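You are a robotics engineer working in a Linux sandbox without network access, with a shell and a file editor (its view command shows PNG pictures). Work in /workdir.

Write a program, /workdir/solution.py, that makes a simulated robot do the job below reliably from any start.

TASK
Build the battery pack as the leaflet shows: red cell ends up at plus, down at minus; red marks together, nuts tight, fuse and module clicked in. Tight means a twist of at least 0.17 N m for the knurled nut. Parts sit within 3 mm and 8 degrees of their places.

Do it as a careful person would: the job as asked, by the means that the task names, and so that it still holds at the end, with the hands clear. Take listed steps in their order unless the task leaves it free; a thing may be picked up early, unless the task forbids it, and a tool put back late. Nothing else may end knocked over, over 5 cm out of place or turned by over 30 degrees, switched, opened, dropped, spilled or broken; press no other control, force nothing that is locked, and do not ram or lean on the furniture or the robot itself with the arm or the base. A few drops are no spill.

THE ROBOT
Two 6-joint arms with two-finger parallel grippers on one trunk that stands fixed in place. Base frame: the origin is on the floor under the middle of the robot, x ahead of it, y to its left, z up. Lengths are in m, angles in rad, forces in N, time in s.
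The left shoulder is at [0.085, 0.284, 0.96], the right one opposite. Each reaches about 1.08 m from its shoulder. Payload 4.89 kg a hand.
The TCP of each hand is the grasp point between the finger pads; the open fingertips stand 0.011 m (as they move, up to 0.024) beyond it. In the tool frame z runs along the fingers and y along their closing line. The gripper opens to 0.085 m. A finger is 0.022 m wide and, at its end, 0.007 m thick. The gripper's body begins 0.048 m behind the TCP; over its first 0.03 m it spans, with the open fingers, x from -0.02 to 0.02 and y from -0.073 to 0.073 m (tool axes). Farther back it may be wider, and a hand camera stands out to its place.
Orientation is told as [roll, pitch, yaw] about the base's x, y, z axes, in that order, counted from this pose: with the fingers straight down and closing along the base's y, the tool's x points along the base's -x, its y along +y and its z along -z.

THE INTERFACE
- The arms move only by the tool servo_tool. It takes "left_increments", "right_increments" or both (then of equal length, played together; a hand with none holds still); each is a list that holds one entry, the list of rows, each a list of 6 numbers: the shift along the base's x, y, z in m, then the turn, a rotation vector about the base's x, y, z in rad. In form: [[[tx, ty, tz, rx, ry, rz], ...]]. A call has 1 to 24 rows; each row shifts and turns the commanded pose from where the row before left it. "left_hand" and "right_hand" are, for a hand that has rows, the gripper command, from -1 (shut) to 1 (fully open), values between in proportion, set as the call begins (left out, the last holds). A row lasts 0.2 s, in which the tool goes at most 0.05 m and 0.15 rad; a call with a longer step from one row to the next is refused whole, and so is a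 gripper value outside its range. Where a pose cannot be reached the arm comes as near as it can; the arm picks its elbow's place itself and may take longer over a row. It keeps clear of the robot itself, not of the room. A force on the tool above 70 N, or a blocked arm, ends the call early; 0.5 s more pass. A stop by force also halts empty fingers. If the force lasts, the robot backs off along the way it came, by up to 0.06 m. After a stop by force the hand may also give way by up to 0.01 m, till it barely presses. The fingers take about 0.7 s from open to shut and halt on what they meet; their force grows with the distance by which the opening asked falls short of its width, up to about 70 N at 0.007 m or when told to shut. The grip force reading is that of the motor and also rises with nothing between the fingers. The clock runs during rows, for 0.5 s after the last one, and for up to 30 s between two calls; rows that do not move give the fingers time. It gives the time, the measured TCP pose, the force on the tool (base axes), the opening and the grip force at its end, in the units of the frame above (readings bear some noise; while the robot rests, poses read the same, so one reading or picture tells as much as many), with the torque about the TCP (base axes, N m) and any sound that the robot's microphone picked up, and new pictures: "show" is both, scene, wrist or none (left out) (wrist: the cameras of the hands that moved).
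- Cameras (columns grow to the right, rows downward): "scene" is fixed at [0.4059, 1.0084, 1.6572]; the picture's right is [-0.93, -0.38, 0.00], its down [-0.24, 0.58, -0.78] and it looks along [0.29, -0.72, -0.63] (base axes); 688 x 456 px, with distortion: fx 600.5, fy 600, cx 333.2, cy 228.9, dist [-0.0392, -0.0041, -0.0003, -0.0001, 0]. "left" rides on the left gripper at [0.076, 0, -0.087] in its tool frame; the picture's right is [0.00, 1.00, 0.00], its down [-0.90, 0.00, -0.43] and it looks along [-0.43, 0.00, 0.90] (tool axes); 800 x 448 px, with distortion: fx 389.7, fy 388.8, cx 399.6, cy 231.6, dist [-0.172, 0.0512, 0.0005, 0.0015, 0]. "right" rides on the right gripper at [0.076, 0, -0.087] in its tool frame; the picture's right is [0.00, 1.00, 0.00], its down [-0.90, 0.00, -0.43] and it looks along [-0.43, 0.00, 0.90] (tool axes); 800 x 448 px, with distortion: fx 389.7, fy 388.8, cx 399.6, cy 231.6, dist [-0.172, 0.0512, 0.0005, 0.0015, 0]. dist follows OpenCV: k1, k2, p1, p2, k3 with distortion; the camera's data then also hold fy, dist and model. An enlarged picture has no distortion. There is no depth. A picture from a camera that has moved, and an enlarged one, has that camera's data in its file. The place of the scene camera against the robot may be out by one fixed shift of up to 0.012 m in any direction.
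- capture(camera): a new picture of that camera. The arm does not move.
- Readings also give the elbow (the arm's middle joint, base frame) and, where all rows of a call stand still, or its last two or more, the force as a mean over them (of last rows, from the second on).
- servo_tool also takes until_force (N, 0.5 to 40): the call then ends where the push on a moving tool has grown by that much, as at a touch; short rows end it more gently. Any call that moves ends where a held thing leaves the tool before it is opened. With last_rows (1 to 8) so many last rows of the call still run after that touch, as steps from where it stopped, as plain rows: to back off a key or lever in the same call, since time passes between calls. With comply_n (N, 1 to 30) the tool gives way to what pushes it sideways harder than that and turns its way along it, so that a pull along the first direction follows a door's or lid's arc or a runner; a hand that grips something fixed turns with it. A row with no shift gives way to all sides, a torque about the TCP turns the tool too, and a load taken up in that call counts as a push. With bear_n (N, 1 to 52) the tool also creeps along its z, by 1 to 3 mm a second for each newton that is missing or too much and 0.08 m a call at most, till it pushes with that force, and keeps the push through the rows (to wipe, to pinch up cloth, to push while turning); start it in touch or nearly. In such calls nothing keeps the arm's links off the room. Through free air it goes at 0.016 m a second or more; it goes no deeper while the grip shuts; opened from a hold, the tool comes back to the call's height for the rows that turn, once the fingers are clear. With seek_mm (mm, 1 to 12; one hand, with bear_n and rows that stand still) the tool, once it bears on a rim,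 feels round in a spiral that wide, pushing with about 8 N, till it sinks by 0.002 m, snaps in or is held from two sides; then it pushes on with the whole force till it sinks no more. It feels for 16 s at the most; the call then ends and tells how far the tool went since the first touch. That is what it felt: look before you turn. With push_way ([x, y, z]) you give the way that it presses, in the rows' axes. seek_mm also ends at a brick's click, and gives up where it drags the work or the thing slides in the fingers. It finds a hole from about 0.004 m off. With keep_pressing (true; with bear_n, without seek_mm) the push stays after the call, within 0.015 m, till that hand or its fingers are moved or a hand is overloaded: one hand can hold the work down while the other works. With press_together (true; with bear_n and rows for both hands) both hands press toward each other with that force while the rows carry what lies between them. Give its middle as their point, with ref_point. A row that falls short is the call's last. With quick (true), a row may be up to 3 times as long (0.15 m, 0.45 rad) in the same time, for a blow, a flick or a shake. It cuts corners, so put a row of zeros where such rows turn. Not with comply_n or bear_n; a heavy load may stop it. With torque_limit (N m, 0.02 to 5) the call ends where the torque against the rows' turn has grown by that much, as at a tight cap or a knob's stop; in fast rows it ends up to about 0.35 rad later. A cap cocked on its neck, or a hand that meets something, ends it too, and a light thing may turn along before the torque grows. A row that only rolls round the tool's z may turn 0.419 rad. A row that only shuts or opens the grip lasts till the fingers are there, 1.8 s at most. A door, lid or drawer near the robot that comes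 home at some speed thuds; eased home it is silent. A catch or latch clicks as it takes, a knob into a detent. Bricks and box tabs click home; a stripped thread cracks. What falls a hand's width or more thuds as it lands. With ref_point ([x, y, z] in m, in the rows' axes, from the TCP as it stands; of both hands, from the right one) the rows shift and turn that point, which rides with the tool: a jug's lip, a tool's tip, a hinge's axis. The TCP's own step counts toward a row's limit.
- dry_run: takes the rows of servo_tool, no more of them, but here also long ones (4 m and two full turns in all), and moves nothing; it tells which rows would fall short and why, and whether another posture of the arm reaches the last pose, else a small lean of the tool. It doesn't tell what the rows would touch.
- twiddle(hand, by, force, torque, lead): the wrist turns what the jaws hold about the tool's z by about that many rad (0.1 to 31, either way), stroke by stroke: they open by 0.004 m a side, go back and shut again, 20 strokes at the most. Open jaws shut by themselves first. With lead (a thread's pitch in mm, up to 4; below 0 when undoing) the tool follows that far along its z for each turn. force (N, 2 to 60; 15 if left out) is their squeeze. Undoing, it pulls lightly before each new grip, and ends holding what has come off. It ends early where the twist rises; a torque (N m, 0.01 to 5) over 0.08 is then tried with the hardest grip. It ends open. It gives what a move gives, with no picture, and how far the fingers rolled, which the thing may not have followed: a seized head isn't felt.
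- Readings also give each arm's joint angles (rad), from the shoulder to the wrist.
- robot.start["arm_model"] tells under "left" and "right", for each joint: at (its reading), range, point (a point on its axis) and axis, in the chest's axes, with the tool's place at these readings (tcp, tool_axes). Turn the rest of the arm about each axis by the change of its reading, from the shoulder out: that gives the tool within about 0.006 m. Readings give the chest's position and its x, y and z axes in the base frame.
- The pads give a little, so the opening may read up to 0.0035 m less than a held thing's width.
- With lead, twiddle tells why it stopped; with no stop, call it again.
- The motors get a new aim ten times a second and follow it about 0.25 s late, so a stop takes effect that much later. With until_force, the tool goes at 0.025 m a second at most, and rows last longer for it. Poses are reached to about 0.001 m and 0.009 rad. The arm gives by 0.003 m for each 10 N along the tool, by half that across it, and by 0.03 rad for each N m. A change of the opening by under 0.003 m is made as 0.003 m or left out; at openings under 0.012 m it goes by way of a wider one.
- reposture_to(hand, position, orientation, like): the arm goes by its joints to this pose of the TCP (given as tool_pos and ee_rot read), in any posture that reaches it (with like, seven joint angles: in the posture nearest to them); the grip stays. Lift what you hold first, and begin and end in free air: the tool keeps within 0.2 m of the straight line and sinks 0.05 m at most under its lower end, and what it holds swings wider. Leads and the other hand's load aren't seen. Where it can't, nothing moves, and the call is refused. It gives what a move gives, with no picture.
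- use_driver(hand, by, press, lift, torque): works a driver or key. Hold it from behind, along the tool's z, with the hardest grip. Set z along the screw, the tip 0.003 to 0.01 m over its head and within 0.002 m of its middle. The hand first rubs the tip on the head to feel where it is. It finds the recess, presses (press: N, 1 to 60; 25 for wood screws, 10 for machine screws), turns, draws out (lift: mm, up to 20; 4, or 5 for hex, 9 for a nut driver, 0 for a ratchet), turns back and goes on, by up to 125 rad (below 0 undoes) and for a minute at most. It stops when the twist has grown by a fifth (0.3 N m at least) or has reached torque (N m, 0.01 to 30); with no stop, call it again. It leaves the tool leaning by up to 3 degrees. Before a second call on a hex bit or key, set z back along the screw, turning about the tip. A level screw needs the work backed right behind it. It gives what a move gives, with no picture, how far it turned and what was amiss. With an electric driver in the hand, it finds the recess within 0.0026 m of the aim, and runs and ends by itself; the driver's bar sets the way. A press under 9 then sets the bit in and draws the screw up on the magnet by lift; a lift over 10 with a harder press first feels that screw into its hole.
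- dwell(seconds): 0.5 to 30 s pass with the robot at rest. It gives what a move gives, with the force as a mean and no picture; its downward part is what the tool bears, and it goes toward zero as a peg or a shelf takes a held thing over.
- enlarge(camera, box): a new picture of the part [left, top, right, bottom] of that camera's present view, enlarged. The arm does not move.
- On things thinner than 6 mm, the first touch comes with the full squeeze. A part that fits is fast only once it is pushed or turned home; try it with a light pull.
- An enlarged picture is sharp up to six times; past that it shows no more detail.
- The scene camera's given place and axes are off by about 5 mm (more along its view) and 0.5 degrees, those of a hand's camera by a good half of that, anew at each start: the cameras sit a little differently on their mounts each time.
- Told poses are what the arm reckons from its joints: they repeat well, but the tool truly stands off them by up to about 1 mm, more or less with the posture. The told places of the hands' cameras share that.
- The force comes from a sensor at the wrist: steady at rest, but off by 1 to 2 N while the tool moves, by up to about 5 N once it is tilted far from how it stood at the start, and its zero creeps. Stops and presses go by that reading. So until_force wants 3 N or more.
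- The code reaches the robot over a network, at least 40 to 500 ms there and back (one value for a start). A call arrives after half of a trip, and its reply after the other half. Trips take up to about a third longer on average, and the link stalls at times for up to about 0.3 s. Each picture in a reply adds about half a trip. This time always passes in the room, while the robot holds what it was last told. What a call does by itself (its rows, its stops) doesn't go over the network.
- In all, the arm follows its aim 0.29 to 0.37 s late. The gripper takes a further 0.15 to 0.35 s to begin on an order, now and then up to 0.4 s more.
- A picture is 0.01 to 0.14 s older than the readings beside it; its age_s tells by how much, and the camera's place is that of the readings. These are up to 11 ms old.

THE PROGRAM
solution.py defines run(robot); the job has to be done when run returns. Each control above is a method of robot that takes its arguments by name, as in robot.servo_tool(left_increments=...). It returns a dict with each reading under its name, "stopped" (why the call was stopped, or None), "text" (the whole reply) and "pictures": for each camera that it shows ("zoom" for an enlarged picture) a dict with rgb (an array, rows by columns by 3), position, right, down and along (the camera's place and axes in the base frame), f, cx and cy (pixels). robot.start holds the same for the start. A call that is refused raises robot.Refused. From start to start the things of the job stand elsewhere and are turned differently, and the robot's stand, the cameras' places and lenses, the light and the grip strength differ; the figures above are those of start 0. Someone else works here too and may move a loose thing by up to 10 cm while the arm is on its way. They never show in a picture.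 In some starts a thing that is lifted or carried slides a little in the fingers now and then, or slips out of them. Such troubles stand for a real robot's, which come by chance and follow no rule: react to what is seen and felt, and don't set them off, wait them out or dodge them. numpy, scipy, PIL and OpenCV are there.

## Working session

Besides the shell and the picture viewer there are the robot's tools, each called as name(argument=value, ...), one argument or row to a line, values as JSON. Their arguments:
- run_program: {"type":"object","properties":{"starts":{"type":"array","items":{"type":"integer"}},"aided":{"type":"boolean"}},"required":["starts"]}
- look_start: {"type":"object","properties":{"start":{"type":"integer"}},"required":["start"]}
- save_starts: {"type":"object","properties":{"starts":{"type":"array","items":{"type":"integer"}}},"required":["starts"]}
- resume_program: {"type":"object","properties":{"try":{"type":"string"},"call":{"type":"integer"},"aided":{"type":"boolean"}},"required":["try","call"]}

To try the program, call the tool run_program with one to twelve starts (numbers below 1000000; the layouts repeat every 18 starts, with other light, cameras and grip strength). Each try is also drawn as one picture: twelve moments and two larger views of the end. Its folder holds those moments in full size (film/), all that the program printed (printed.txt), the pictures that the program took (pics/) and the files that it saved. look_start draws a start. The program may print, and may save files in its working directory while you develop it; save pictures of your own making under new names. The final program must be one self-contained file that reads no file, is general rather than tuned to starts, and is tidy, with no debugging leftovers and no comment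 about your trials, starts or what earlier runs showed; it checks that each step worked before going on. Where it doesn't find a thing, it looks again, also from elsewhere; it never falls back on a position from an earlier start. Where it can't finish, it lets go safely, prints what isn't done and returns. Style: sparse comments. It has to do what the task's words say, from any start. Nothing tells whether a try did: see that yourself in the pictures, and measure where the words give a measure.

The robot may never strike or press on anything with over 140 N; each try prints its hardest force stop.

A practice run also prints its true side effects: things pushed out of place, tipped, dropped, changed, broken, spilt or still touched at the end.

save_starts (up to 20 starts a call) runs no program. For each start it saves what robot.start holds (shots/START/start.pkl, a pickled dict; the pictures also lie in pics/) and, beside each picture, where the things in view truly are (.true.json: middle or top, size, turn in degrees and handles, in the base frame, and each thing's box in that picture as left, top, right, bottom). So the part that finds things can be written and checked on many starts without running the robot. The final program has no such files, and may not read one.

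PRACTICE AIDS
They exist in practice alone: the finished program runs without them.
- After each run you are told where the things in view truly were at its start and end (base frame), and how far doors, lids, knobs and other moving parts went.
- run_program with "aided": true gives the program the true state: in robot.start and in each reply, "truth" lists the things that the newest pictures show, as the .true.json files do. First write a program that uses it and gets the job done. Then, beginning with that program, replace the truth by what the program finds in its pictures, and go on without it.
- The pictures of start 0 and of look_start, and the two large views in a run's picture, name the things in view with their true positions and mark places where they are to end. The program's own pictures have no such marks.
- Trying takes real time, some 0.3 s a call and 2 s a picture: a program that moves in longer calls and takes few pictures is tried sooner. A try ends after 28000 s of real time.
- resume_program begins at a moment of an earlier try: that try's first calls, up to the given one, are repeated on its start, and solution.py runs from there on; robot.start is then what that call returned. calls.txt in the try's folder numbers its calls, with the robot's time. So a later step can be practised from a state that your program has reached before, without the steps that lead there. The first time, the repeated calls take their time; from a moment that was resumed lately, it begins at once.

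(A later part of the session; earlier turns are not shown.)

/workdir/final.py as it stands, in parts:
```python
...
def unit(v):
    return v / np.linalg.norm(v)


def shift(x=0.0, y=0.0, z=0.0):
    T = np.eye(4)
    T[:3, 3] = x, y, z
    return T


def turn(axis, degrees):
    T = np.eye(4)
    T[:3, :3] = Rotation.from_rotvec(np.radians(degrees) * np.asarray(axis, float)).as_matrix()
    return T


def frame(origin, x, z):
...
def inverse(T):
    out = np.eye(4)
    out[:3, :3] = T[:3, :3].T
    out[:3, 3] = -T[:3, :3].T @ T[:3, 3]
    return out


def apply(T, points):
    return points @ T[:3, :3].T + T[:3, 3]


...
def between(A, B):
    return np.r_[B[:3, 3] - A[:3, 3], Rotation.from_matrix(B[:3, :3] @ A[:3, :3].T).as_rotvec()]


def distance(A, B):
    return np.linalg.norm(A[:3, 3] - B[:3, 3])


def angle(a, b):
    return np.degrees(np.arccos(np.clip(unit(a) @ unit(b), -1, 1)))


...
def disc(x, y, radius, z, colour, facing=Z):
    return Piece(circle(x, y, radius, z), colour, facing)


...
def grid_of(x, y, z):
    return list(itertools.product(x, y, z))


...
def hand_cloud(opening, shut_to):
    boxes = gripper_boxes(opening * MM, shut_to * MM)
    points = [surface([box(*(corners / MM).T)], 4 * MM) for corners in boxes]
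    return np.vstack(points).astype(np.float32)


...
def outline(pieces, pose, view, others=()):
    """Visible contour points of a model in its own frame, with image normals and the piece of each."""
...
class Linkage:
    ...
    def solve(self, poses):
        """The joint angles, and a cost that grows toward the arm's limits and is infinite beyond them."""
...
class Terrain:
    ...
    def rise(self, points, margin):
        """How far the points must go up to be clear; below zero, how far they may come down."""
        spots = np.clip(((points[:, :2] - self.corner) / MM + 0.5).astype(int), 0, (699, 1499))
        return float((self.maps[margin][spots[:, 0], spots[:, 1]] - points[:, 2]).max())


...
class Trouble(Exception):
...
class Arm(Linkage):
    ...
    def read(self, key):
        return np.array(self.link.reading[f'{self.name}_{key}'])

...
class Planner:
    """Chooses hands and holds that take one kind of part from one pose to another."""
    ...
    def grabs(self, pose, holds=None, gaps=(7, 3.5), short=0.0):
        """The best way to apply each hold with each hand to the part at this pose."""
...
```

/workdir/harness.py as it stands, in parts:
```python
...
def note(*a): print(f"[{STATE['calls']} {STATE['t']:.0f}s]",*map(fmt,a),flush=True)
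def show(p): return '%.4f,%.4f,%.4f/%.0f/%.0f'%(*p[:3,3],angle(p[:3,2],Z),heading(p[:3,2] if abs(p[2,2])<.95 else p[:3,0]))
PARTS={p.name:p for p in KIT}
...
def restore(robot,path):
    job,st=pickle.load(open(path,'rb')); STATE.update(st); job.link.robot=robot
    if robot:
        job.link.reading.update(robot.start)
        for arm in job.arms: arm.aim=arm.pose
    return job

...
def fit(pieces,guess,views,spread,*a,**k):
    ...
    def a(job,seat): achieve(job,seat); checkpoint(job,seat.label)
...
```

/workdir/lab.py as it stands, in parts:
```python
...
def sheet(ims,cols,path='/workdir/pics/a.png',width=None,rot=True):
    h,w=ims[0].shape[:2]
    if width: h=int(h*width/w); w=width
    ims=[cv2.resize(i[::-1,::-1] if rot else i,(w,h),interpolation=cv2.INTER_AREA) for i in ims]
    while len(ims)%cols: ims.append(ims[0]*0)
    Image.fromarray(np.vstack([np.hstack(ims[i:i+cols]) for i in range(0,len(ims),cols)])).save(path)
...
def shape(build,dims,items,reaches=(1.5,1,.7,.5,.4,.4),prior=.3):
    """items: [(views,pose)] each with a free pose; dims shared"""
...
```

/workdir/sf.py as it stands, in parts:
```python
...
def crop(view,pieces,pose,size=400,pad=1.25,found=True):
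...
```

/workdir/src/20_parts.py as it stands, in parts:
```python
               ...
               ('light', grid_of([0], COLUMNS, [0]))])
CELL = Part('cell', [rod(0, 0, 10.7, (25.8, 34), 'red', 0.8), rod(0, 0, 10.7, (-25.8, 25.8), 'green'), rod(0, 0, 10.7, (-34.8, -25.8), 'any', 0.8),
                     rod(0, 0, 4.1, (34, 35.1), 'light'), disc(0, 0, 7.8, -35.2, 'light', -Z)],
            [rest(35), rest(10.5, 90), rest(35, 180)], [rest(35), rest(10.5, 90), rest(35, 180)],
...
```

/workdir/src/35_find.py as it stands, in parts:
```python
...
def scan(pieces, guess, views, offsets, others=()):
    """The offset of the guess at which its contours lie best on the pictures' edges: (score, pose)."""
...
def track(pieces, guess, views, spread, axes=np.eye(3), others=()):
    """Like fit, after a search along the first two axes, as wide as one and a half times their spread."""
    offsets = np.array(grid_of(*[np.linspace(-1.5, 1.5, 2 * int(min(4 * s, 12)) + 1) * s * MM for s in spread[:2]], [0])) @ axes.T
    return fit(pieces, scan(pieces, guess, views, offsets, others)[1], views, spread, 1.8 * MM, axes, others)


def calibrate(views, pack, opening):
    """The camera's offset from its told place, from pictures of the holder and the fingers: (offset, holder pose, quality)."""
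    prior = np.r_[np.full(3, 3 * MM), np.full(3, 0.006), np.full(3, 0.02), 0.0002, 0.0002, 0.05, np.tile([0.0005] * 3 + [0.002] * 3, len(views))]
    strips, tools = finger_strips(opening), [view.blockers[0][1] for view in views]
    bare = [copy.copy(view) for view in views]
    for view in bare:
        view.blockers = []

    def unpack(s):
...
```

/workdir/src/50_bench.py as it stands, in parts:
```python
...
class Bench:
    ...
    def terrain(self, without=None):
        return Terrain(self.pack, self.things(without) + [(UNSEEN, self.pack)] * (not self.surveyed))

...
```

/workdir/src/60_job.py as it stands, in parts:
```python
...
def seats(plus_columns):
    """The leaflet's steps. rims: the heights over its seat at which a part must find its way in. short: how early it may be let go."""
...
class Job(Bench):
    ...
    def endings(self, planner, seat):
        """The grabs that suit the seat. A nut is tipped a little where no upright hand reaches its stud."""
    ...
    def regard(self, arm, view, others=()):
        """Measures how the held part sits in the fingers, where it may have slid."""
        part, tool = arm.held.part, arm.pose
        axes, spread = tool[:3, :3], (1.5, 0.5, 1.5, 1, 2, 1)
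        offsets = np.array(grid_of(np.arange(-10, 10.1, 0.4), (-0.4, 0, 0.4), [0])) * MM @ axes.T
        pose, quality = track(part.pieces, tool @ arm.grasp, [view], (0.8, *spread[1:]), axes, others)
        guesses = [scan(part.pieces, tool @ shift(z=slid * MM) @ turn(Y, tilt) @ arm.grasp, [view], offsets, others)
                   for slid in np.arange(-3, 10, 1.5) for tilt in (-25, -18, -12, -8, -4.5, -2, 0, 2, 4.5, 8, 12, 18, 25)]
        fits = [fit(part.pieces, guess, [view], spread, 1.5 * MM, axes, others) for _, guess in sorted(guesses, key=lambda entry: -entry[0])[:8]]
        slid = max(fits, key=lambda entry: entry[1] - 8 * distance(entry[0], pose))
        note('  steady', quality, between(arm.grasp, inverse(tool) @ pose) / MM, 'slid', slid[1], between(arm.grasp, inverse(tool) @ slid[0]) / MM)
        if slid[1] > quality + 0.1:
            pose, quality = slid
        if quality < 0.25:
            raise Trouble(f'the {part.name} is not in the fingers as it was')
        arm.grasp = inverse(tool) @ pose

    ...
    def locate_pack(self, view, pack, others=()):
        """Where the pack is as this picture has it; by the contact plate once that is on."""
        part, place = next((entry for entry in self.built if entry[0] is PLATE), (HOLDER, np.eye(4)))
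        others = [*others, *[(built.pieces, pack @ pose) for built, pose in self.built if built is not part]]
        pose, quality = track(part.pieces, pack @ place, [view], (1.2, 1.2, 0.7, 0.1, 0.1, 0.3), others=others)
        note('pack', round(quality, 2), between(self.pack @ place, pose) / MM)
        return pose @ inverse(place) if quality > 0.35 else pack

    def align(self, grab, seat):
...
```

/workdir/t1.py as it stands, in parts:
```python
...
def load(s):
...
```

View /workdir/pics/a.png

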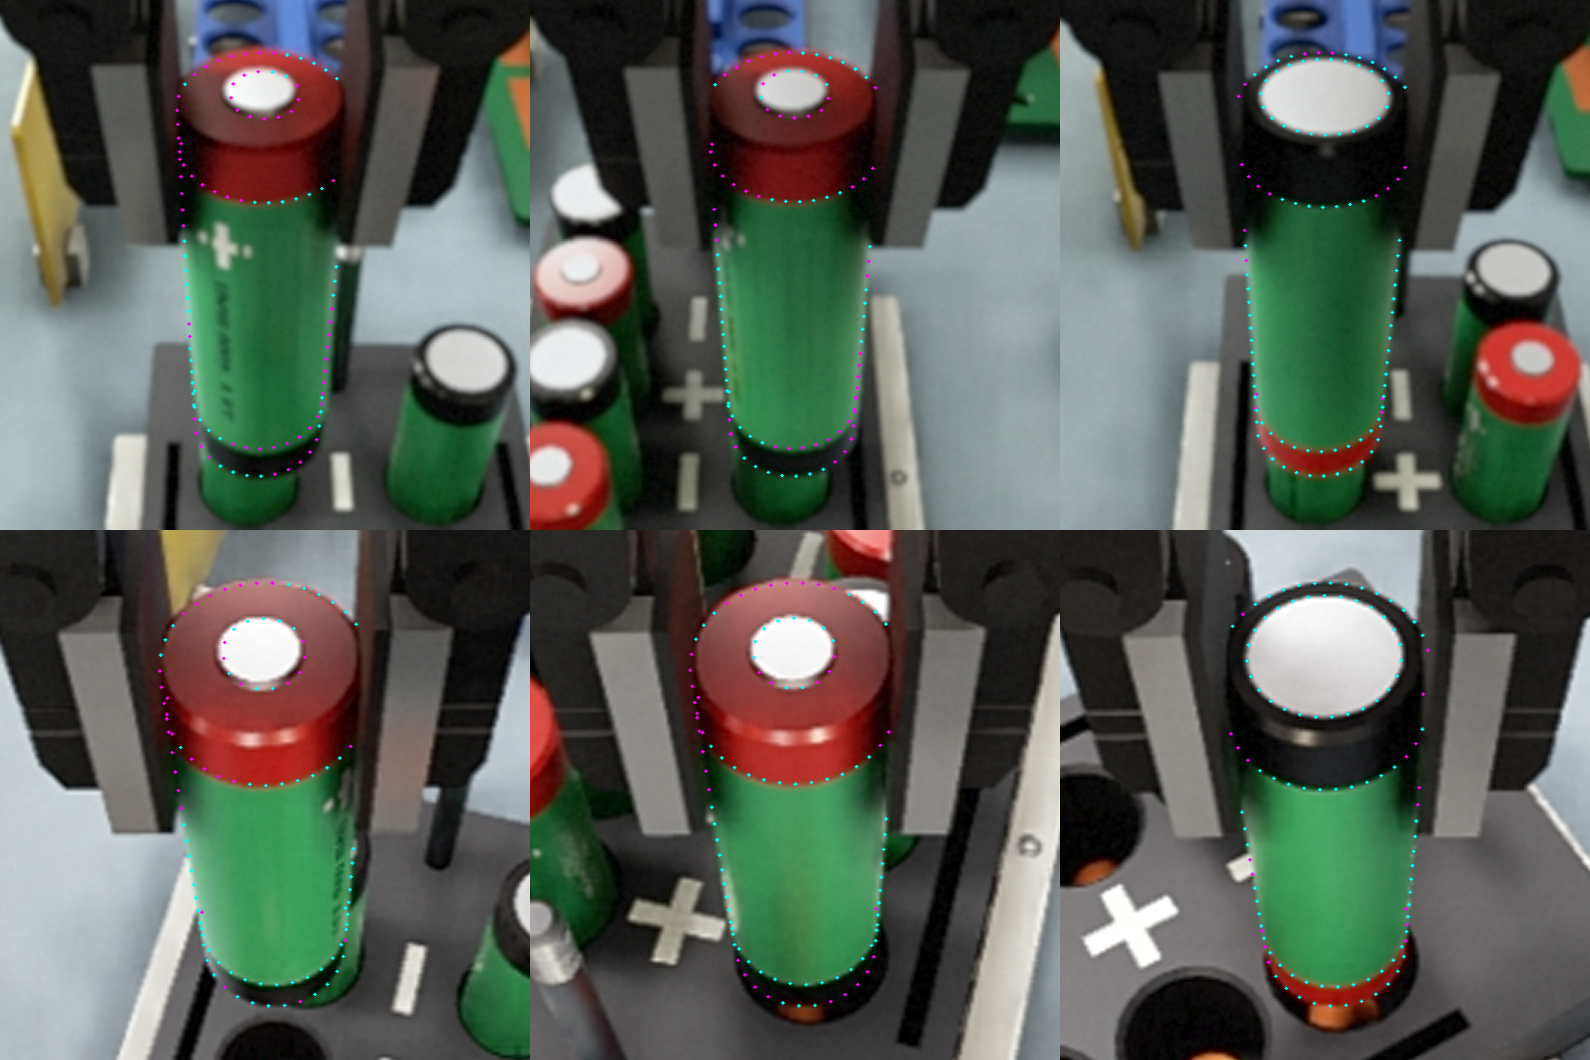

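```bash
cd /workdir; cat > t20.py <<'E'
from lab import *
fs=sorted(glob.glob('runs/02[01]*/fits/*_0_regard_cell.pkl'))
items=[]
for f in fs:
    name,pieces,guess,views,spread,ar,k,(pose,q)=pickle.load(open(f,'rb'))
    tool=views[0].blockers[0][1]; g=inverse(tool)@pose
    print(f[5:8],f[-22:-18],'up' if pose[2,2]>0 else 'down',round(q,2),(g[:3,3]/MM).round(1),round(angle(g[:3,2],Z),1), round(np.degrees(g[1,2]),2))
    pose=tool@shift(y=-g[1,3])@g
    if '0129' not in f: items.append((views,fit(pieces,pose,views,(1.5,.5,1.5,1,2,1),1.5*MM,tool[:3,:3])[0]))
def build(r,rc,rb,b1,b2,e1,e2,br,bh,dr,bev):
    return [rod(0,0,rc,(b1,e1),'red',bev),rod(0,0,r,(-b2,b1),'green'),rod(0,0,rb,(-e2,-b2),'any',bev),disc(0,0,br,bh,'light'),disc(0,0,dr,-35.2,'light',-Z)]
d=dict(r=10.7,rc=10.7,rb=10.7,b1=25.8,b2=25.8,e1=34,e2=34.8,br=3.9,bh=35.1,dr=7.8,bev=.8)
d,poses=shape(build,d,items,prior=.5)
for (v,_),p in zip(items,poses):
    g=inverse(v[0].blockers[0][1])@p; print('up' if p[2,2]>0 else 'down',(g[:3,3]/MM).round(1),round(angle(g[:3,2],Z),1),round(np.degrees(g[1,2]),2),round(fit(build(**d),p,v,(1.5,.5,1.5,1,2,1),1.5*MM)[1],2),end=' | ')
E
python3 t20.py | sed -E 's/\[array.*//'
```

```text
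020 0077 down 0.85 [ 5.5  0.1 41.3] 14.6 0.1
020 0081 down 0.86 [ 5.5  0.1 41.3] 14.7 0.09
020 0112 down 0.87 [ 0.8 -0.1 38.9] 0.2 -0.05
020 0116 down 0.84 [ 0.4  0.2 39. ] 0.2 0.03
020 0130 up 0.65 [ 0.6 -0.8 39.1] 179.9 0.02
020 0134 up 0.68 [ 0.3 -0.4 39.2] 179.8 0.13
020 0148 up 0.64 [ 0.9 -0.8 39.2] 179.8 -0.15
020 0151 up 0.61 [ 0.9 -0.7 39.1] 179.9 -0.12
020 0182 down 0.76 [-0.3 -0.3 38.8] 0.3 0.1
020 0186 down 0.82 [-0.3 -0.3 39. ] 0.3 0.15
020 0219 down 0.81 [-0.1 -0.3 39.2] 0.5 0.12
020 0223 down 0.81 [-0.6 -0.3 39.3] 0.6 0.14
020 0235 up 0.74 [ 0.5 -0.8 39.2] 179.1 0.59
020 0239 up 0.68 [ 0.2 -0.7 39.2] 179.0 0.64
020 0252 up 0.65 [ 0.2 -0.3 39.6] 179.9 0.06
020 0256 up 0.64 [-0.1 -0.3 39.7] 179.6 0.09
021 0073 down 0.83 [12.6  0.4 40.1] 30.4 0.22
021 0077 down 0.69 [12.4  0.4 39.9] 30.4 0.21
021 0109 down 0.77 [ 6.3  0.3 40.5] 15.3 -0.18
021 0112 down 0.78 [ 6.6  0.4 40.2] 15.4 -0.27
021 0126 up 0.38 [ 6.7 -0.8 40.6] 165.1 -0.13
021 0129 up 0.49 [ 3.6 -0.5 42.5] 169.9 -0.0
021 0178 up 0.38 [ 6.6 -0.8 40.9] 165.2 -0.2
021 0182 up 0.4 [ 5.7 -0.  40.8] 165.2 -0.21
021 0196 up 0.48 [ 6.5 -0.8 40.6] 164.9 0.03
021 0200 up 0.58 [ 7.6 -1.1 39. ] 165.1 0.09
021 0233 down 0.83 [ 7.1 -0.1 40.3] 14.9 0.17
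021 0237 down 0.87 [ 6.7 -0.1 40.2] 14.9 0.15
021 0268 down 0.78 [ 6.7 -0.4 41.1] 14.8 0.06
021 0272 down 0.84 [ 6.7 -0.3 41. ] 14.9 0.01
021 0284 up 0.52 [ 6.3 -0.4 40.8] 165.0 0.11
021 0288 up 0.41 [ 6.4 -0.7 40.9] 164.9 0.19
021 0302 up 0.49 [ 6.4 -0.4 40.7] 164.8 0.32
021 0306 up 0.61 [ 7.5 -0.8 39.2] 165.3 0.55
median 0.039 {'r': 10.73, 'rc': 10.76, 'rb': 10.63, 'b1': 25.25, 'b2': 25.96, 'e1': 33.36, 'e2': 34.82, 'br': 4.01, 'bh': 34.51, 'dr': 7.74, 'bev': 0.66} 
down [ 5.7  0.2 41.3] 14.8 -0.01 0.78 | down [ 5.5  0.  41.5] 15.0 0.04 0.84 | down [ 0.6 -0.1 39.3] 0.0 -0.01 0.88 | down [ 0.6  0.2 38.9] 0.1 -0.01 0.83 | up [ 1.4 -0.6 37.3] 179.6 0.4 0.8 | up [ 1.2 -0.5 37.4] 179.5 0.47 0.79 | up [ 1.4 -0.5 38.1] 179.3 0.67 0.81 | up [ 1.4 -0.4 38. ] 179.4 0.62 0.75 | down [-0.5 -0.3 39.3] 0.3 0.28 0.76 | down [-0.3 -0.2 39. ] 0.2 0.21 0.84 | down [-0.5 -0.1 39.8] 0.5 0.32 0.85 | down [-0.8 -0.2 39.9] 0.4 0.23 0.81 | up [ 1.  -0.9 37.9] 179.0 0.69 0.8 | up [ 0.5 -0.6 38.2] 179.1 0.7 0.77 | up [ 0.9 -0.3 37.7] 179.8 0.21 0.77 | up [ 0.8 -0.3 37.7] 179.6 0.28 0.77 | down [12.7  0.5 40.4] 31.2 0.18 0.82 | down [12.7  0.4 39.6] 30.5 0.19 0.63 | down [ 6.8  0.2 39.7] 15.1 -0.26 0.83 | down [ 7.1  0.5 39.5] 15.2 -0.14 0.79 | up [ 7.8 -0.9 38.1] 165.3 1.37 0.81 | up [ 8.1 -0.8 37.7] 165.4 1.05 0.77 | up [ 8.  -0.5 37.5] 165.3 0.88 0.78 | up [ 7.7 -0.6 38. ] 165.3 0.95 0.76 | up [ 8.  -0.9 37.8] 165.1 0.81 0.7 | down [ 7.4 -0.2 39.8] 14.8 0.17 0.84 | down [ 7.2  0.  39.6] 14.9 0.11 0.88 | down [ 7.2 -0.4 40.3] 14.6 0.01 0.8 | down [ 7.1 -0.3 40.5] 14.8 0.05 0.85 | up [ 7.2 -0.6 39. ] 165.2 1.05 0.85 | up [ 7.5 -0.7 38.2] 165.1 1.09 0.68 | up [ 7.7 -0.3 37.9] 165.2 1.07 0.84 | up [ 7.7 -0.8 38.3] 165.1 0.93 0.69 | 
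```

```bash
cd /workdir; cat > t20.py <<'E'
from lab import *
import sf
fs=sorted(glob.glob('runs/02[01]*/fits/*_0_regard_cell.pkl'))
items=[]
for f in fs:
    name,pieces,guess,views,spread,ar,k,(pose,q)=pickle.load(open(f,'rb'))
    tool=views[0].blockers[0][1]; g=inverse(tool)@pose
    if pose[2,2]<0 or '0129' in f: continue
    lean=15*round(angle(g[:3,2],-Z)/15)
    h=[h for h in HOLDS[CELL] if h.lean==lean and (inverse(h.pose)[:3,2]@g[:3,2])>.99][0]
    items.append((views,tool@inverse(h.pose)))
print(len(items))
sheet([sf.crop(v[0],CELL.pieces,p,530,1.05) for v,p in items[0:8:3]+items[8::3]],3)
E
python3 t20.py
```

```text
17
```

View /workdir/pics/a.png

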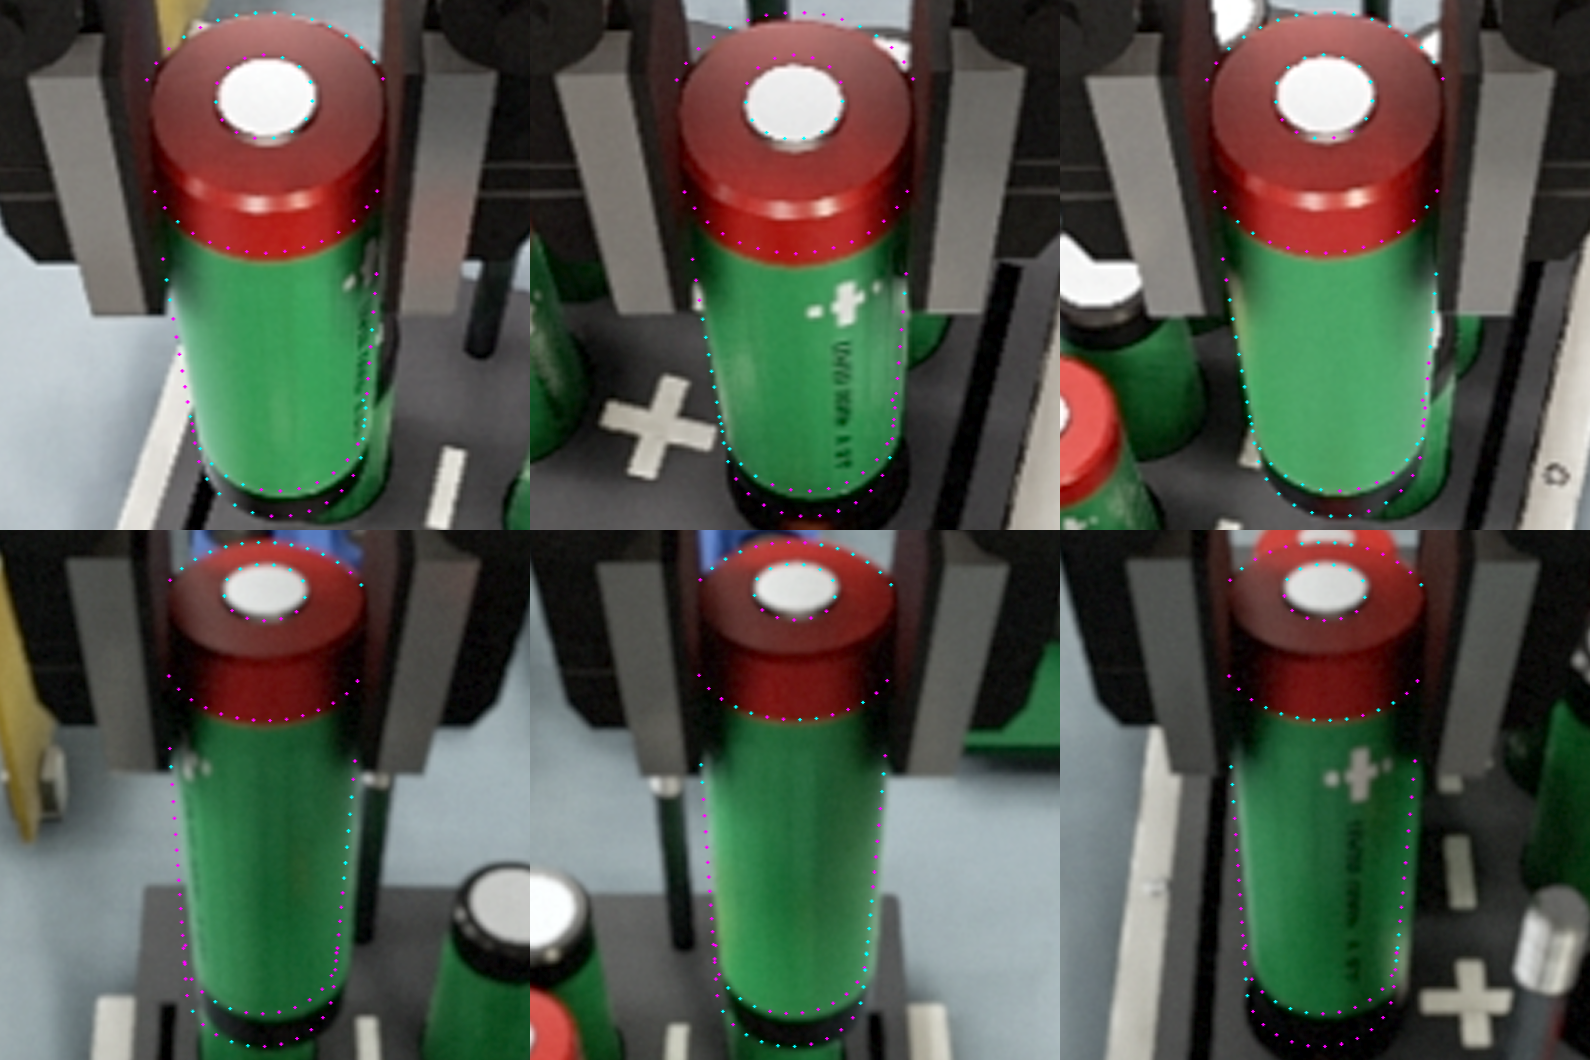

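```bash
cd /workdir; python3 - <<'E'
p='src/60_job.py'; s=open(p).read()
old=s[s.index("        part, tool = arm.held.part, arm.pose\n        axes, spread = tool"):s.index("        if quality < 0.25:\n            raise Trouble(f'the {part.name} is not in the fingers as it was')\n        arm.grasp")]
new="""        part, tool = arm.held.part, arm.pose
        pose, quality = in_fingers(part, tool, arm.grasp, view, others)
        note('  regard', quality, between(arm.grasp, inverse(tool) @ pose) / MM)
"""
s=s.replace(old,new); open(p,'w').write(s)
p='src/35_find.py'; s=open(p).read()
s=s.replace('''def calibrate(views, pack, opening):''','''def in_fingers(part, tool, grasp, view, others=()):
    """The pose of a held part, which may have slid or swung between the pads, and the quality of that fit."""
    axes, spread = tool[:3, :3], (1.5, 0.6, 1.5, 1.5, 2, 1)
    tries = [track(part.pieces, tool @ turn(X, cant) @ grasp, [view], (0.8, *spread[1:]), axes, others) for cant in (0, -1.5, 1.5)]
    steady, quality = max(tries, key=lambda entry: entry[1] - 0.6 * np.linalg.norm(between(tool @ grasp, entry[0])[3:]))
    offsets = np.array(grid_of(np.arange(-10, 10.1, 0.4), (-0.4, 0, 0.4), [0])) * MM @ axes.T
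    guesses = [scan(part.pieces, tool @ shift(z=slid * MM) @ turn(Y, tilt) @ inverse(tool) @ steady, [view], offsets, others)
               for slid in np.arange(-3, 10, 1.5) for tilt in (-25, -18, -12, -8, -4.5, -2, 0, 2, 4.5, 8, 12, 18, 25)]
    fits = [fit(part.pieces, guess, [view], spread, 1.5 * MM, axes, others) for _, guess in sorted(guesses, key=lambda entry: -entry[0])[:8]]
    slid = max(fits, key=lambda entry: entry[1] - 8 * distance(entry[0], steady))
    return slid if slid[1] > quality + 0.12 else (steady, quality)


def calibrate(views, pack, opening):''')
open(p,'w').write(s)
E
cat > t21.py <<'E'
from lab import *
import sf
np.set_printoptions(precision=1)
fs=sorted(f for pat in sys.argv[1:] for f in glob.glob(pat))
for f in fs:
    name,pieces,guess,views,spread,ar,k,(pose,q)=pickle.load(open(f,'rb'))
    part=PARTS[name]
    tool=views[0].blockers[0][1]; g=inverse(tool)@guess; g=shift(y=-g[1,3])@g if name in('cell','nut','sleeve') else g
    if name=='cell':
        z=unit(g[:3,2]*[1,0,1]); g=frame(g[:3,3],Y,z)
    t=time.time(); p,q2=in_fingers(part,tool,g,views[0],ar[-1])
    print(f[5:8],os.path.basename(f)[:4],name,'up' if pose[2,2]>0 else 'down',round(q,2),'->',round(q2,2),between(g,inverse(tool)@p)/MM)
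E
python3 t21.py 'runs/02[01]*/fits/*_0_regard_*.pkl'
```

```text
020 0077 cell down 0.85 -> 0.81 [ 0.   0.1  0.1  1.2 -3.4 -0.2]
020 0081 cell down 0.86 -> 0.86 [-0.   0.   0.  -0.9  1.3  0.1]
020 0112 cell down 0.87 -> 0.85 [-0.1 -0.1  0.2 -0.4 -4.4  0.1]
020 0116 cell down 0.84 -> 0.86 [0.  0.1 0.1 0.9 0.5 0.1]
020 0130 cell up 0.65 -> 0.78 [ 1.  -0.7 -1.3  2.7 -2.7 -0. ]
020 0134 cell up 0.68 -> 0.69 [ 0.1 -0.5  0.1  3.7  0.   0. ]
020 0148 cell up 0.64 -> 0.77 [ 0.  -0.5 -0.   7.2 -5.  -0. ]
020 0151 cell up 0.61 -> 0.73 [ 0.  -0.5  0.  18.5 -4.6  0. ]
020 0182 cell down 0.76 -> 0.78 [-0.1 -0.4  0.  -2.5 -6.8 -0. ]
020 0186 cell down 0.82 -> 0.84 [ 0.  -0.3  0.1  3.8 -0.9 -0. ]
020 0219 cell down 0.81 -> 0.81 [-0.2 -0.3 -0.  -2.7 -3.8 -0. ]
020 0223 cell down 0.81 -> 0.81 [-0.  -0.3  0.1 -2.7 -2.3  0. ]
020 0235 cell up 0.74 -> 0.74 [-0.  -0.9  0.   6.4 -8.1 -0. ]
020 0239 cell up 0.68 -> 0.73 [ 0.1 -0.6  0.1 17.3 -1.  -0.1]
020 0252 cell up 0.65 -> 0.65 [ 0.1 -0.4  0.1  0.7  1.2  0. ]
020 0256 cell up 0.64 -> 0.68 [ 0.1 -0.1  0.1  1.7  3.6  0. ]
020 0270 sleeve up 0.85 -> 0.86 [ 0.   0.5  0.   0.1 -0.   0. ]
020 0273 sleeve up 0.88 -> 0.88 [-0.   0.4 -0.1 -0.2  0.8  0. ]
020 0285 sleeve up 0.66 -> 0.68 [ 0.1 -0.4  0.2  0.5  0.6  0.1]
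020 0289 sleeve up 0.69 -> 0.67 [ 0.  -0.5  0.  -0.6  1.1 -0.1]
020 0304 spacer up 0.88 -> 0.89 [ 0.1  0.1  0.1 -2.4  0.3  1.1]
020 0308 spacer up 0.87 -> 0.89 [ 0.1  0.2 -0.1 -4.1  0.6  0.2]
020 0351 guard up 0.91 -> 0.8 [ 0.2 -0.4  0.1  2.8 -8.   1.2]
020 0355 guard up 0.92 -> 0.9 [ 0.3  0.  -0.1  2.6  2.2 -0.6]
020 0376 guard up 0.59 -> 0.92 [ 3.  -0.  -2.7 -0.3 13.3 -4.1]
020 0380 guard up 0.93 -> 0.93 [-0.3 -0.1 -0.  -2.7 14.4 -3.2]
020 0400 plate up 0.93 -> 0.9 [ 0.4  0.1 -0.3  3.5  3.3 -2.6]
020 0403 plate up 0.93 -> 0.92 [-0.   0.   0.2  1.9 -2.1 -1.5]
020 0455 nut up 0.89 -> 0.9 [-0.2 -0.1 -0.3 -1.3  3.3 -0. ]
020 0459 nut up 0.88 -> 0.88 [-0.1 -0.4 -0.1  0.6  2.9 -0. ]
020 0491 nut up 0.95 -> 0.95 [ 0.1 -0.1  0.1 -1.2  1.1  0.1]
020 0495 nut up 0.92 -> 0.92 [-0.  -0.4 -0.1  0.6  2.1 -0. ]
020 0526 fuse up 0.78 -> 0.78 [ 0.   0.   0.1 -1.2 -0.6  0.6]
020 0530 fuse up 0.75 -> 0.81 [  0.   -0.1   0.  -25.7  -2.   -0.2]
020 0553 module up 0.74 -> 0.77 [ -0.2   0.1  -0.4 -25.4  -0.   -0.5]
020 0557 module up 0.81 -> 0.81 [-0.  -0.  -0.  -0.   1.4 -0.1]
021 0073 cell down 0.83 -> 0.81 [-0.1  0.4 -0.2 -1.2  2.9  0.3]
021 0077 cell down 0.69 -> 0.64 [-0.1  0.2 -0.2  0.8  1.9 -0.3]
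021 0109 cell down 0.77 -> 0.82 [-0.   0.1 -0.1  4.6 -1.2 -0.7]
021 0112 cell down 0.78 -> 0.77 [-0.1  0.4 -0.2  3.1  2.  -0.5]
021 0126 cell up 0.38 -> 0.76 [ 1.  -1.1 -1.5 24.6 -5.1  0.3]
021 0129 cell up 0.49 -> 0.68 [ 4.4 -1.  -3.4 12.9 71.3 -1.2]
021 0178 cell up 0.38 -> 0.75 [  1.9  -0.7  -3.2  25.3 -20.7   0.6]
021 0182 cell up 0.4 -> 0.64 [ 2.5 -0.5 -3.   6.4 -6.9 -0.8]
021 0196 cell up 0.48 -> 0.75 [ 1.1 -0.6 -1.3 24.8 -1.8  0.2]
021 0200 cell up 0.58 -> 0.66 [ 0.1 -0.9  0.1  6.   0.2 -0.8]
021 0233 cell down 0.83 -> 0.83 [-0.1 -0.1 -0.2 -3.4 -1.6  0.3]
021 0237 cell down 0.87 -> 0.88 [ 0.1 -0.  -0.1 -2.1  0.1  0.1]
021 0268 cell down 0.78 -> 0.76 [-0.  -0.5 -0.1  0.6 -0.4 -0.2]
021 0272 cell down 0.84 -> 0.84 [ 0.  -0.4 -0.1  0.7  0.6 -0.2]
021 0284 cell up 0.52 -> 0.76 [ 1.1 -0.6 -1.5 22.1 -2.3  0.6]
021 0288 cell up 0.41 -> 0.64 [ 0.9 -0.6 -1.5 26.  -1.8  0.3]
021 0302 cell up 0.49 -> 0.76 [  1.1  -0.2  -1.8  26.9 -16.    0.4]
021 0306 cell up 0.61 -> 0.6 [ 0.1 -0.9  0.1  4.6 -0.7 -0.6]
021 0319 sleeve up 0.72 -> 0.79 [  0.    1.5   0.  -25.8  -0.8   0. ]
021 0323 sleeve up 0.74 -> 0.75 [ 0.   0.9  0.   1.5 -0.3  0. ]
021 0338 sleeve up 0.76 -> 0.81 [ 0.1  0.9  0.1  0.3  2.  -0. ]
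021 0342 sleeve up 0.74 -> 0.8 [ 0.   0.9  0.  -0.3 -0.8  0. ]
021 0355 spacer up 0.77 -> 0.77 [ 0.1  0.2 -0.5 -7.2  0.1 -3.3]
021 0358 spacer up 0.78 -> 0.78 [ 0.1 -0.2 -0.3  0.7 -0.  -0.1]
021 0372 guard up 0.32 -> 0.77 [-0.4 -0.9 -0.  -3.7 -0.1 -1.3]
021 0375 guard up 0.79 -> 0.87 [  0.2   0.1  -0.1 -25.6   1.6  -4.7]
021 0397 guard up 0.65 -> 0.76 [ -0.3   0.4  -0.2 -14.7   8.1  -0.4]
021 0400 guard up 0.65 -> 0.66 [-0.  -0.1 -0.   6.   0.5  0.9]
021 0421 plate up 0.96 -> 0.98 [ 0.4 -0.  -0.5  3.6  7.2  2. ]
021 0425 plate up 0.94 -> 0.96 [-0.2 -0.  -0.1  1.3  2.5  1.1]
021 0440 nut up 0.92 -> 0.91 [-0.3 -0.9  0.1 -0.2 -1.9  0. ]
021 0443 nut up 0.83 -> 0.85 [ 0.  -0.9 -0.  -0.1 -0.8 -0. ]
021 0473 nut up 0.69 -> 0.87 [  0.3   0.6  -0.  -25.6 -37.9  -0.6]
021 0486 nut up 0.59 -> 0.92 [ 0.  -1.5  0.  25.4  1.5 -0. ]
021 0490 nut up 0.87 -> 0.9 [ 0.  -0.9 -0.   0.1 -1.1 -0.1]
```

```bash
cd /workdir; sed -i 's/entry\[1\] - 0.6 \* np.linalg.norm(between(tool @ grasp/entry[1] - 3 * np.linalg.norm(between(tool @ grasp/' src/35_find.py; cat > t20.py <<'E'
from lab import *
fs=sorted(glob.glob('runs/02[01]*/fits/*_0_regard_cell.pkl'))
items=[]
for f in fs:
    name,pieces,guess,views,spread,ar,k,(pose,q)=pickle.load(open(f,'rb'))
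    tool=views[0].blockers[0][1]; g=inverse(tool)@pose
    if pose[2,2]<0 or '0129' in f: continue
    lean=15*round(angle(g[:3,2],-Z)/15)
    h=[h for h in HOLDS[CELL] if h.lean==lean and (inverse(h.pose)[:3,2]@g[:3,2])>.99][0]
    items.append((views[0],tool,inverse(h.pose)))
def build(rc,b1,b2,e1,br,bh):
    return [rod(0,0,rc,(b1,e1),'red',.8),rod(0,0,10.7,(-b2,b1),'green'),rod(0,0,10.7,(-34.8,-b2),'any',.8),disc(0,0,br,bh,'light'),disc(0,0,7.8,-35.2,'light',-Z)]
def score(d):
    P=build(**d); qs=[]
    for v,tool,g in items:
        qs.append(max(track(P,tool@turn(X,c)@g,[v],(.6,.6,.25,1.5,1,1),tool[:3,:3])[1] for c in (.7,1.5)))
    return np.mean(qs)
d=dict(rc=10.7,b1=25.8,b2=25.8,e1=34,br=4.0,bh=35.1)
best=score(d); print(best)
for it in range(2):
  for n in d:
    for s in (.25,-.25):
        while (q:=score({**d,n:d[n]+s}))>best+.002: d[n]+=s; best=q
  print(d,best)
E
time python3 t20.py
```

```text
0.6710390010300804
{'rc': 10.95, 'b1': 25.55, 'b2': 26.8, 'e1': 34, 'br': 4.0, 'bh': 35.1} 0.7500932882813847
{'rc': 10.95, 'b1': 25.55, 'b2': 26.8, 'e1': 34, 'br': 4.0, 'bh': 35.1} 0.7500932882813847
real	0m15.695s
user	0m15.731s
sys	0m0.144s
```

```bash
cd /workdir; python3 - <<'E'
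p='src/20_parts.py'; s=open(p).read()
s=s.replace("""[rod(0, 0, 10.7, (25.8, 34), 'red', 0.8), rod(0, 0, 10.7, (-25.8, 25.8), 'green'), rod(0, 0, 10.7, (-34.8, -25.8), 'any', 0.8),
                     rod(0, 0, 4.1, (34, 35.1), 'light'), disc""","""[rod(0, 0, 10.85, (25.5, 34), 'red', 0.8), rod(0, 0, 10.7, (-26.4, 25.5), 'green'), rod(0, 0, 10.7, (-34.8, -26.4), 'any', 0.8),
                     rod(0, 0, 4, (34, 35)), disc(0, 0, 4, 35.1, 'light'), disc""")
open(p,'w').write(s)
E
python3 t21.py 'runs/02[01]*/fits/*_0_regard_cell.pkl'
```

```text
020 0077 cell down 0.85 -> 0.68 [ 0.3 -0.  -0.1  3.7 -1.7 -0.5]
020 0081 cell down 0.86 -> 0.79 [-0.1  0.   0.  -1.   0.9  0.1]
020 0112 cell down 0.87 -> 0.82 [  0.3  -0.1  -0.2  -0.9 -10.1   0. ]
020 0116 cell down 0.84 -> 0.79 [ 0.   0.1  0.1  1.1  0.1 -0. ]
020 0130 cell up 0.65 -> 0.84 [ 0.1 -0.5  0.   5.   3.1  0. ]
020 0134 cell up 0.68 -> 0.77 [ 0.1 -0.4 -0.   4.6 -2.   0.1]
020 0148 cell up 0.64 -> 0.83 [-0.1 -0.4 -0.1  7.3 -4.8  0.1]
020 0151 cell up 0.61 -> 0.78 [-0.1 -0.4 -0.1  7.4 -4.5  0.1]
020 0182 cell down 0.76 -> 0.76 [ -0.   -0.4   0.   -2.2 -11.1  -0.1]
020 0186 cell down 0.82 -> 0.82 [ 0.3 -0.3 -0.2 -2.4 -5.7 -0. ]
020 0219 cell down 0.81 -> 0.82 [-0.1 -0.3 -0.1 -2.1 -9.5  0. ]
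020 0223 cell down 0.81 -> 0.77 [ 0.  -0.3  0.1 -3.4 -8.  -0.1]
020 0235 cell up 0.74 -> 0.81 [-0.1 -0.9 -0.1  8.1 -7.8  0. ]
020 0239 cell up 0.68 -> 0.81 [-0.  -0.6 -0.  16.7 -0.9 -0.1]
020 0252 cell up 0.65 -> 0.79 [ 0.  -0.3 -0.1  3.1  2.1  0.1]
020 0256 cell up 0.64 -> 0.78 [ 0.1 -0.1 -0.   1.9  2.1  0. ]
021 0073 cell down 0.83 -> 0.76 [-0.1  0.5 -0.2 -0.4  1.2  0.1]
021 0077 cell down 0.69 -> 0.63 [-0.1  0.4 -0.2 -1.4  0.6  0.3]
021 0109 cell down 0.77 -> 0.72 [ 0.2  0.1 -0.4  3.2  0.1 -0.5]
021 0112 cell down 0.78 -> 0.71 [-0.1  0.4 -0.3  3.4  1.2 -0.5]
021 0126 cell up 0.38 -> 0.78 [ 0.  -1.1 -0.1 26.4  2.4 -0. ]
021 0129 cell up 0.49 -> 0.74 [ 3.5 -0.9 -2.1 13.1 79.7 -1.2]
021 0178 cell up 0.38 -> 0.74 [ 0.1 -1.1 -0.1 25.5  3.4  0.1]
021 0182 cell up 0.4 -> 0.7 [ 1.5 -0.4 -1.8  7.3 -1.3 -0.9]
021 0196 cell up 0.48 -> 0.8 [ 0.1 -0.6  0.  24.2  5.2  0.2]
021 0200 cell up 0.58 -> 0.67 [-0.1 -0.9 -0.1  6.6 -1.7 -0.8]
021 0233 cell down 0.83 -> 0.77 [-0.1 -0.1 -0.2 -3.  -3.1  0.3]
021 0237 cell down 0.87 -> 0.8 [ 0.1 -0.  -0.  -2.1  0.3  0.1]
021 0268 cell down 0.78 -> 0.72 [-0.  -0.4 -0.2 -0.  -2.3 -0.1]
021 0272 cell down 0.84 -> 0.8 [ 0.  -0.3 -0.1 -0.1 -1.  -0.1]
021 0284 cell up 0.52 -> 0.8 [ 0.1 -0.6 -0.1 22.6  4.2  0.4]
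021 0288 cell up 0.41 -> 0.6 [-0.  -0.6 -0.1 24.6  2.6  0.3]
021 0302 cell up 0.49 -> 0.82 [ 0.1 -0.2 -0.1 25.3  6.   0.2]
021 0306 cell up 0.61 -> 0.61 [-0.  -0.9 -0.1  5.1 -2.2 -0.7]
```

```bash
cd /workdir; cat > t22.py <<'E'
from lab import *
np.set_printoptions(precision=1)
for r in ('020','021'):
    job=restore(None,sorted(glob.glob(f'runs/{r}*/ck*.pkl'))[0]); out=[]
    for f in sorted(glob.glob(f'runs/{r}*/fits/*locate_pack*')):
        name,pieces,guess,views,spread,ar,k,(pose,q)=pickle.load(open(f,'rb'))
        n=len(outline(pieces,pose,views[0],ar[-1])[0])
        d=between(job.pack,pose)/MM
        out.append(f"{os.path.basename(f)[:4]} {name[0]} n={n} q={q:.2f} {d[0]:.1f},{d[1]:.1f}")
    print(' | '.join(out))
E
python3 t22.py
```

```text
0077 h n=520 q=0.89 -0.3,-0.3 | 0081 h n=521 q=0.91 -0.2,-0.2 | 0087 h n=514 q=0.92 0.1,-0.1 | 0112 h n=573 q=0.92 -0.2,0.1 | 0116 h n=548 q=0.92 -0.3,0.1 | 0122 h n=554 q=0.93 -0.1,0.2 | 0130 h n=586 q=0.88 -0.1,-0.0 | 0134 h n=537 q=0.92 -0.1,-0.1 | 0140 h n=552 q=0.92 -0.1,-0.1 | 0148 h n=553 q=0.88 -0.1,0.0 | 0151 h n=507 q=0.89 -0.0,-0.1 | 0157 h n=518 q=0.90 -0.0,-0.1 | 0182 h n=511 q=0.85 -0.1,-0.1 | 0186 h n=448 q=0.88 -0.2,-0.2 | 0194 h n=473 q=0.88 -0.2,-0.3 | 0219 h n=431 q=0.83 -0.0,0.3 | 0223 h n=353 q=0.88 -0.0,0.0 | 0227 h n=392 q=0.88 -0.1,-0.2 | 0235 h n=403 q=0.83 0.1,-0.1 | 0239 h n=314 q=0.87 0.0,-0.3 | 0244 h n=331 q=0.84 0.0,-0.1 | 0252 h n=295 q=0.81 0.0,0.1 | 0256 h n=235 q=0.84 0.1,-0.0 | 0262 h n=299 q=0.83 0.1,0.0 | 0270 h n=341 q=0.87 0.6,0.2 | 0273 h n=333 q=0.88 0.3,0.2 | 0277 h n=338 q=0.85 0.2,-0.0 | 0285 h n=434 q=0.89 0.1,0.0 | 0289 h n=410 q=0.89 -0.0,0.2 | 0295 h n=406 q=0.89 -0.1,0.1 | 0304 h n=66 q=0.85 0.4,-0.8 | 0308 h n=66 q=0.93 0.5,-0.2 | 0314 h n=70 q=0.54 0.6,-0.4 | 0351 h n=89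 q=0.52 0.8,-1.2 | 0355 h n=90 q=0.29 0.6,-2.5 | 0361 h n=96 q=0.36 0.7,-0.9 | 0376 h n=84 q=0.37 0.8,-0.6 | 0380 h n=76 q=0.36 0.3,-0.4 | 0386 h n=96 q=0.30 0.3,-0.6 | 0400 h n=0 q=0.00 -1.8,-1.8 | 0403 h n=0 q=0.00 -1.8,-1.8 | 0409 h n=15 q=0.98 -1.8,-1.8 | 0413 h n=15 q=1.00 0.0,1.7 | 0426 p n=401 q=1.00 -0.3,0.3 | 0426 p n=401 q=0.97 0.1,0.1 | 0455 p n=390 q=0.99 -0.5,0.2 | 0459 p n=360 q=0.98 -0.7,0.2 | 0482 p n=266 q=0.98 -0.2,-0.6 | 0491 p n=219 q=0.96 -0.8,-0.0 | 0495 p n=175 q=0.98 -0.9,-0.0 | 0517 p n=385 q=0.95 -0.3,-0.4 | 0526 p n=422 q=0.96 0.5,-0.2 | 0530 p n=351 q=0.95 0.5,-0.3 | 0538 p n=364 q=0.94 0.7,-0.2 | 0553 p n=371 q=0.97 -0.2,-0.6 | 0557 p n=329 q=0.95 -0.1,-0.4 | 0565 p n=297 q=0.94 0.0,-0.8
0073 h n=548 q=0.81 0.4,0.2 | 0077 h n=529 q=0.81 0.6,-0.1 | 0083 h n=530 q=0.81 0.4,0.0 | 0109 h n=586 q=0.88 0.5,-0.1 | 0112 h n=572 q=0.93 0.4,-0.1 | 0118 h n=581 q=0.91 0.7,0.0 | 0126 h n=556 q=0.79 0.1,-0.2 | 0129 h n=538 q=0.85 -0.0,-0.5 | 0145 h n=553 q=0.90 0.6,0.8 | 0145 h n=595 q=0.81 0.1,0.9 | 0178 h n=556 q=0.77 0.1,0.5 | 0182 h n=532 q=0.86 0.3,-0.3 | 0188 h n=532 q=0.85 -0.1,-0.1 | 0196 h n=516 q=0.82 0.4,0.3 | 0200 h n=486 q=0.85 0.2,-0.0 | 0208 h n=487 q=0.84 0.4,-0.3 | 0233 h n=537 q=0.78 0.2,0.1 | 0237 h n=454 q=0.79 0.2,-0.3 | 0243 h n=486 q=0.79 0.2,-0.3 | 0268 h n=490 q=0.79 0.2,0.0 | 0272 h n=411 q=0.80 0.2,-0.3 | 0276 h n=440 q=0.79 0.3,-0.4 | 0284 h n=428 q=0.79 0.3,0.1 | 0288 h n=297 q=0.83 0.0,-0.2 | 0294 h n=377 q=0.85 0.3,-0.1 | 0302 h n=372 q=0.80 0.6,0.2 | 0306 h n=248 q=0.81 0.2,-0.1 | 0311 h n=331 q=0.80 0.2,-0.2 | 0319 h n=331 q=0.74 0.6,0.4 | 0323 h n=330 q=0.71 0.4,0.3 | 0329 h n=321 q=0.73 0.6,0.1 | 0338 h n=260 q=0.90 0.5,0.3 | 0342 h n=242 q=0.91 0.5,0.3 | 0347 h n=249 q=0.87 0.6,0.5 | 0355 h n=119 q=0.77 0.8,0.3 | 0358 h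 n=101 q=0.83 0.7,0.0 | 0364 h n=79 q=0.65 0.9,-0.0 | 0372 h n=43 q=0.97 -0.3,0.1 | 0375 h n=36 q=0.82 -0.3,0.1 | 0381 h n=114 q=0.39 0.2,0.1 | 0397 h n=96 q=0.30 -0.6,0.4 | 0400 h n=97 q=0.17 0.2,1.8 | 0406 h n=102 q=0.25 0.3,-0.4 | 0421 h n=24 q=0.58 0.5,1.8 | 0425 h n=13 q=0.87 0.0,3.1 | 0432 h n=0 q=0.00 -1.8,-1.8 | 0440 p n=404 q=0.89 -0.1,0.2 | 0443 p n=380 q=0.90 -0.5,0.3 | 0465 p n=281 q=0.96 0.2,-0.4 | 0486 p n=223 q=0.95 -0.7,0.3 | 0490 p n=185 q=0.95 -0.6,0.6 | 0513 p n=370 q=0.93 -0.2,-0.3
```

```bash
cd /workdir; python3 - <<'E'
p='src/60_job.py'; s=open(p).read()
s=s.replace("""        return pose @ inverse(place) if quality > 0.35 else pack
""","""        backed = quality > 0.55 and quality * len(outline(part.pieces, pose, view, others)[0]) > 50
        return pose @ inverse(place) if backed else pack
""")
open(p,'w').write(s)
E
cat > t23.py <<'E'
from lab import *
job=restore(None,'runs/021_start16/ck513.pkl')
seat=seats(job.plus_columns)[len(job.built)]
for thing in job.loose:
    print(thing.part.name,show(thing.pose))
    pl=Planner(thing.part,job.arms,job.pack,job.terrain(thing))
    st=pl.grabs(thing.pose); print('start',[(g.arm.name,g.hold.lean,round(g.cost,1),g.opening) for g in st.values()])
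    for h in HOLDS[thing.part]:
        tool=thing.pose@h.pose
        print(h.lean,round(tool[2,2],2),[round(float(a.solve(tool)[1]),2) for a in job.arms],[round(pl.terrain.rise(apply(tool,hand_cloud(round(h.width+2*g),round(h.width))),1)/MM,1) for g in (7,3.5,2)])
    seat=[s for s in seats(job.plus_columns) if s.part is thing.part][0]
    en=job.endings(pl,seat); print('end',[(g.arm.name,g.hold.lean,round(g.cost,1),g.opening) for g in en.values()])
f=sorted(glob.glob('runs/021_start16/pics/*left.png'))
print(f[-12:])
E
python3 t23.py
```

```text
fuse 0.8790,0.3605,0.7556/90/49
start []
90 -1.0 [0.14, inf] [11.9, 11.9, 11.9]
90 -1.0 [0.26, inf] [11.9, 11.9, 11.9]
30 -0.5 [inf, inf] [6.2, 6.3, 6.4]
30 -0.5 [inf, inf] [13.3, 13.3, 13.3]
45 -0.71 [inf, inf] [6.5, 6.6, 6.7]
45 -0.71 [inf, inf] [6.5, 6.6, 6.7]
60 -0.87 [inf, inf] [8.7, 8.8, 8.8]
60 -0.87 [inf, inf] [8.7, 8.8, 8.8]
end [('left', 30, np.float64(0.4), 35), ('right', 30, np.float64(0.5), 35), ('left', 30, np.float64(0.9), 35), ('right', 30, np.float64(0.8), 35), ('left', 45, np.float64(0.8), 35), ('right', 45, np.float64(0.9), 35), ('left', 45, np.float64(1.3), 35), ('right', 45, np.float64(1.1), 35), ('left', 60, np.float64(1.3), 35), ('right', 60, np.float64(1.3), 35), ('left', 60, np.float64(2.0), 35), ('right', 60, np.float64(1.7), 35)]
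module 0.8773,-0.2805,0.7556/90/111
start [('right', 90, np.float64(2.1), 48), ('right', 90, np.float64(2.0), 48), ('right', 30, np.float64(0.9), 48), ('left', 45, np.float64(2.4), 48), ('right', 45, np.float64(0.8), 48), ('left', 45, np.float64(2.3), 48), ('right', 45, np.float64(0.7), 48), ('right', 60, np.float64(0.8), 48), ('right', 60, np.float64(0.8), 48)]
90 -1.0 [inf, 0.19] [-1.0, -1.0, -1.0]
90 -1.0 [inf, 0.15] [-1.0, -1.0, -1.0]
30 -0.5 [0.91, 0.24] [-0.8, -0.8, -0.8]
30 -0.5 [0.77, 0.23] [30.5, 30.5, 30.5]
45 -0.71 [1.85, 0.19] [-0.8, -0.8, -0.8]
45 -0.71 [1.72, 0.17] [-0.8, -0.8, -0.8]
60 -0.87 [inf, 0.18] [-0.8, -0.8, -0.8]
60 -0.87 [inf, 0.15] [-0.8, -0.8, -0.8]
end [('left', 30, np.float64(0.4), 40), ('right', 30, np.float64(0.4), 40), ('left', 30, np.float64(0.7), 40), ('right', 30, np.float64(0.6), 40), ('left', 45, np.float64(0.7), 40), ('right', 45, np.float64(0.7), 40), ('left', 45, np.float64(1.0), 40), ('right', 45, np.float64(1.0), 40), ('left', 60, np.float64(1.1), 40), ('right', 60, np.float64(1.1), 40), ('left', 60, np.float64(1.6), 40), ('right', 60, np.float64(1.5), 40)]
['runs/021_start16/pics/636_left.png', 'runs/021_start16/pics/638_left.png', 'runs/021_start16/pics/640_left.png', 'runs/021_start16/pics/642_left.png', 'runs/021_start16/pics/644_left.png', 'runs/021_start16/pics/646_left.png', 'runs/021_start16/pics/658_left.png', 'runs/021_start16/pics/660_left.png', 'runs/021_start16/pics/662_left.png', 'runs/021_start16/pics/664_left.png', 'runs/021_start16/pics/666_left.png', 'runs/021_start16/pics/668_left.png']
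```

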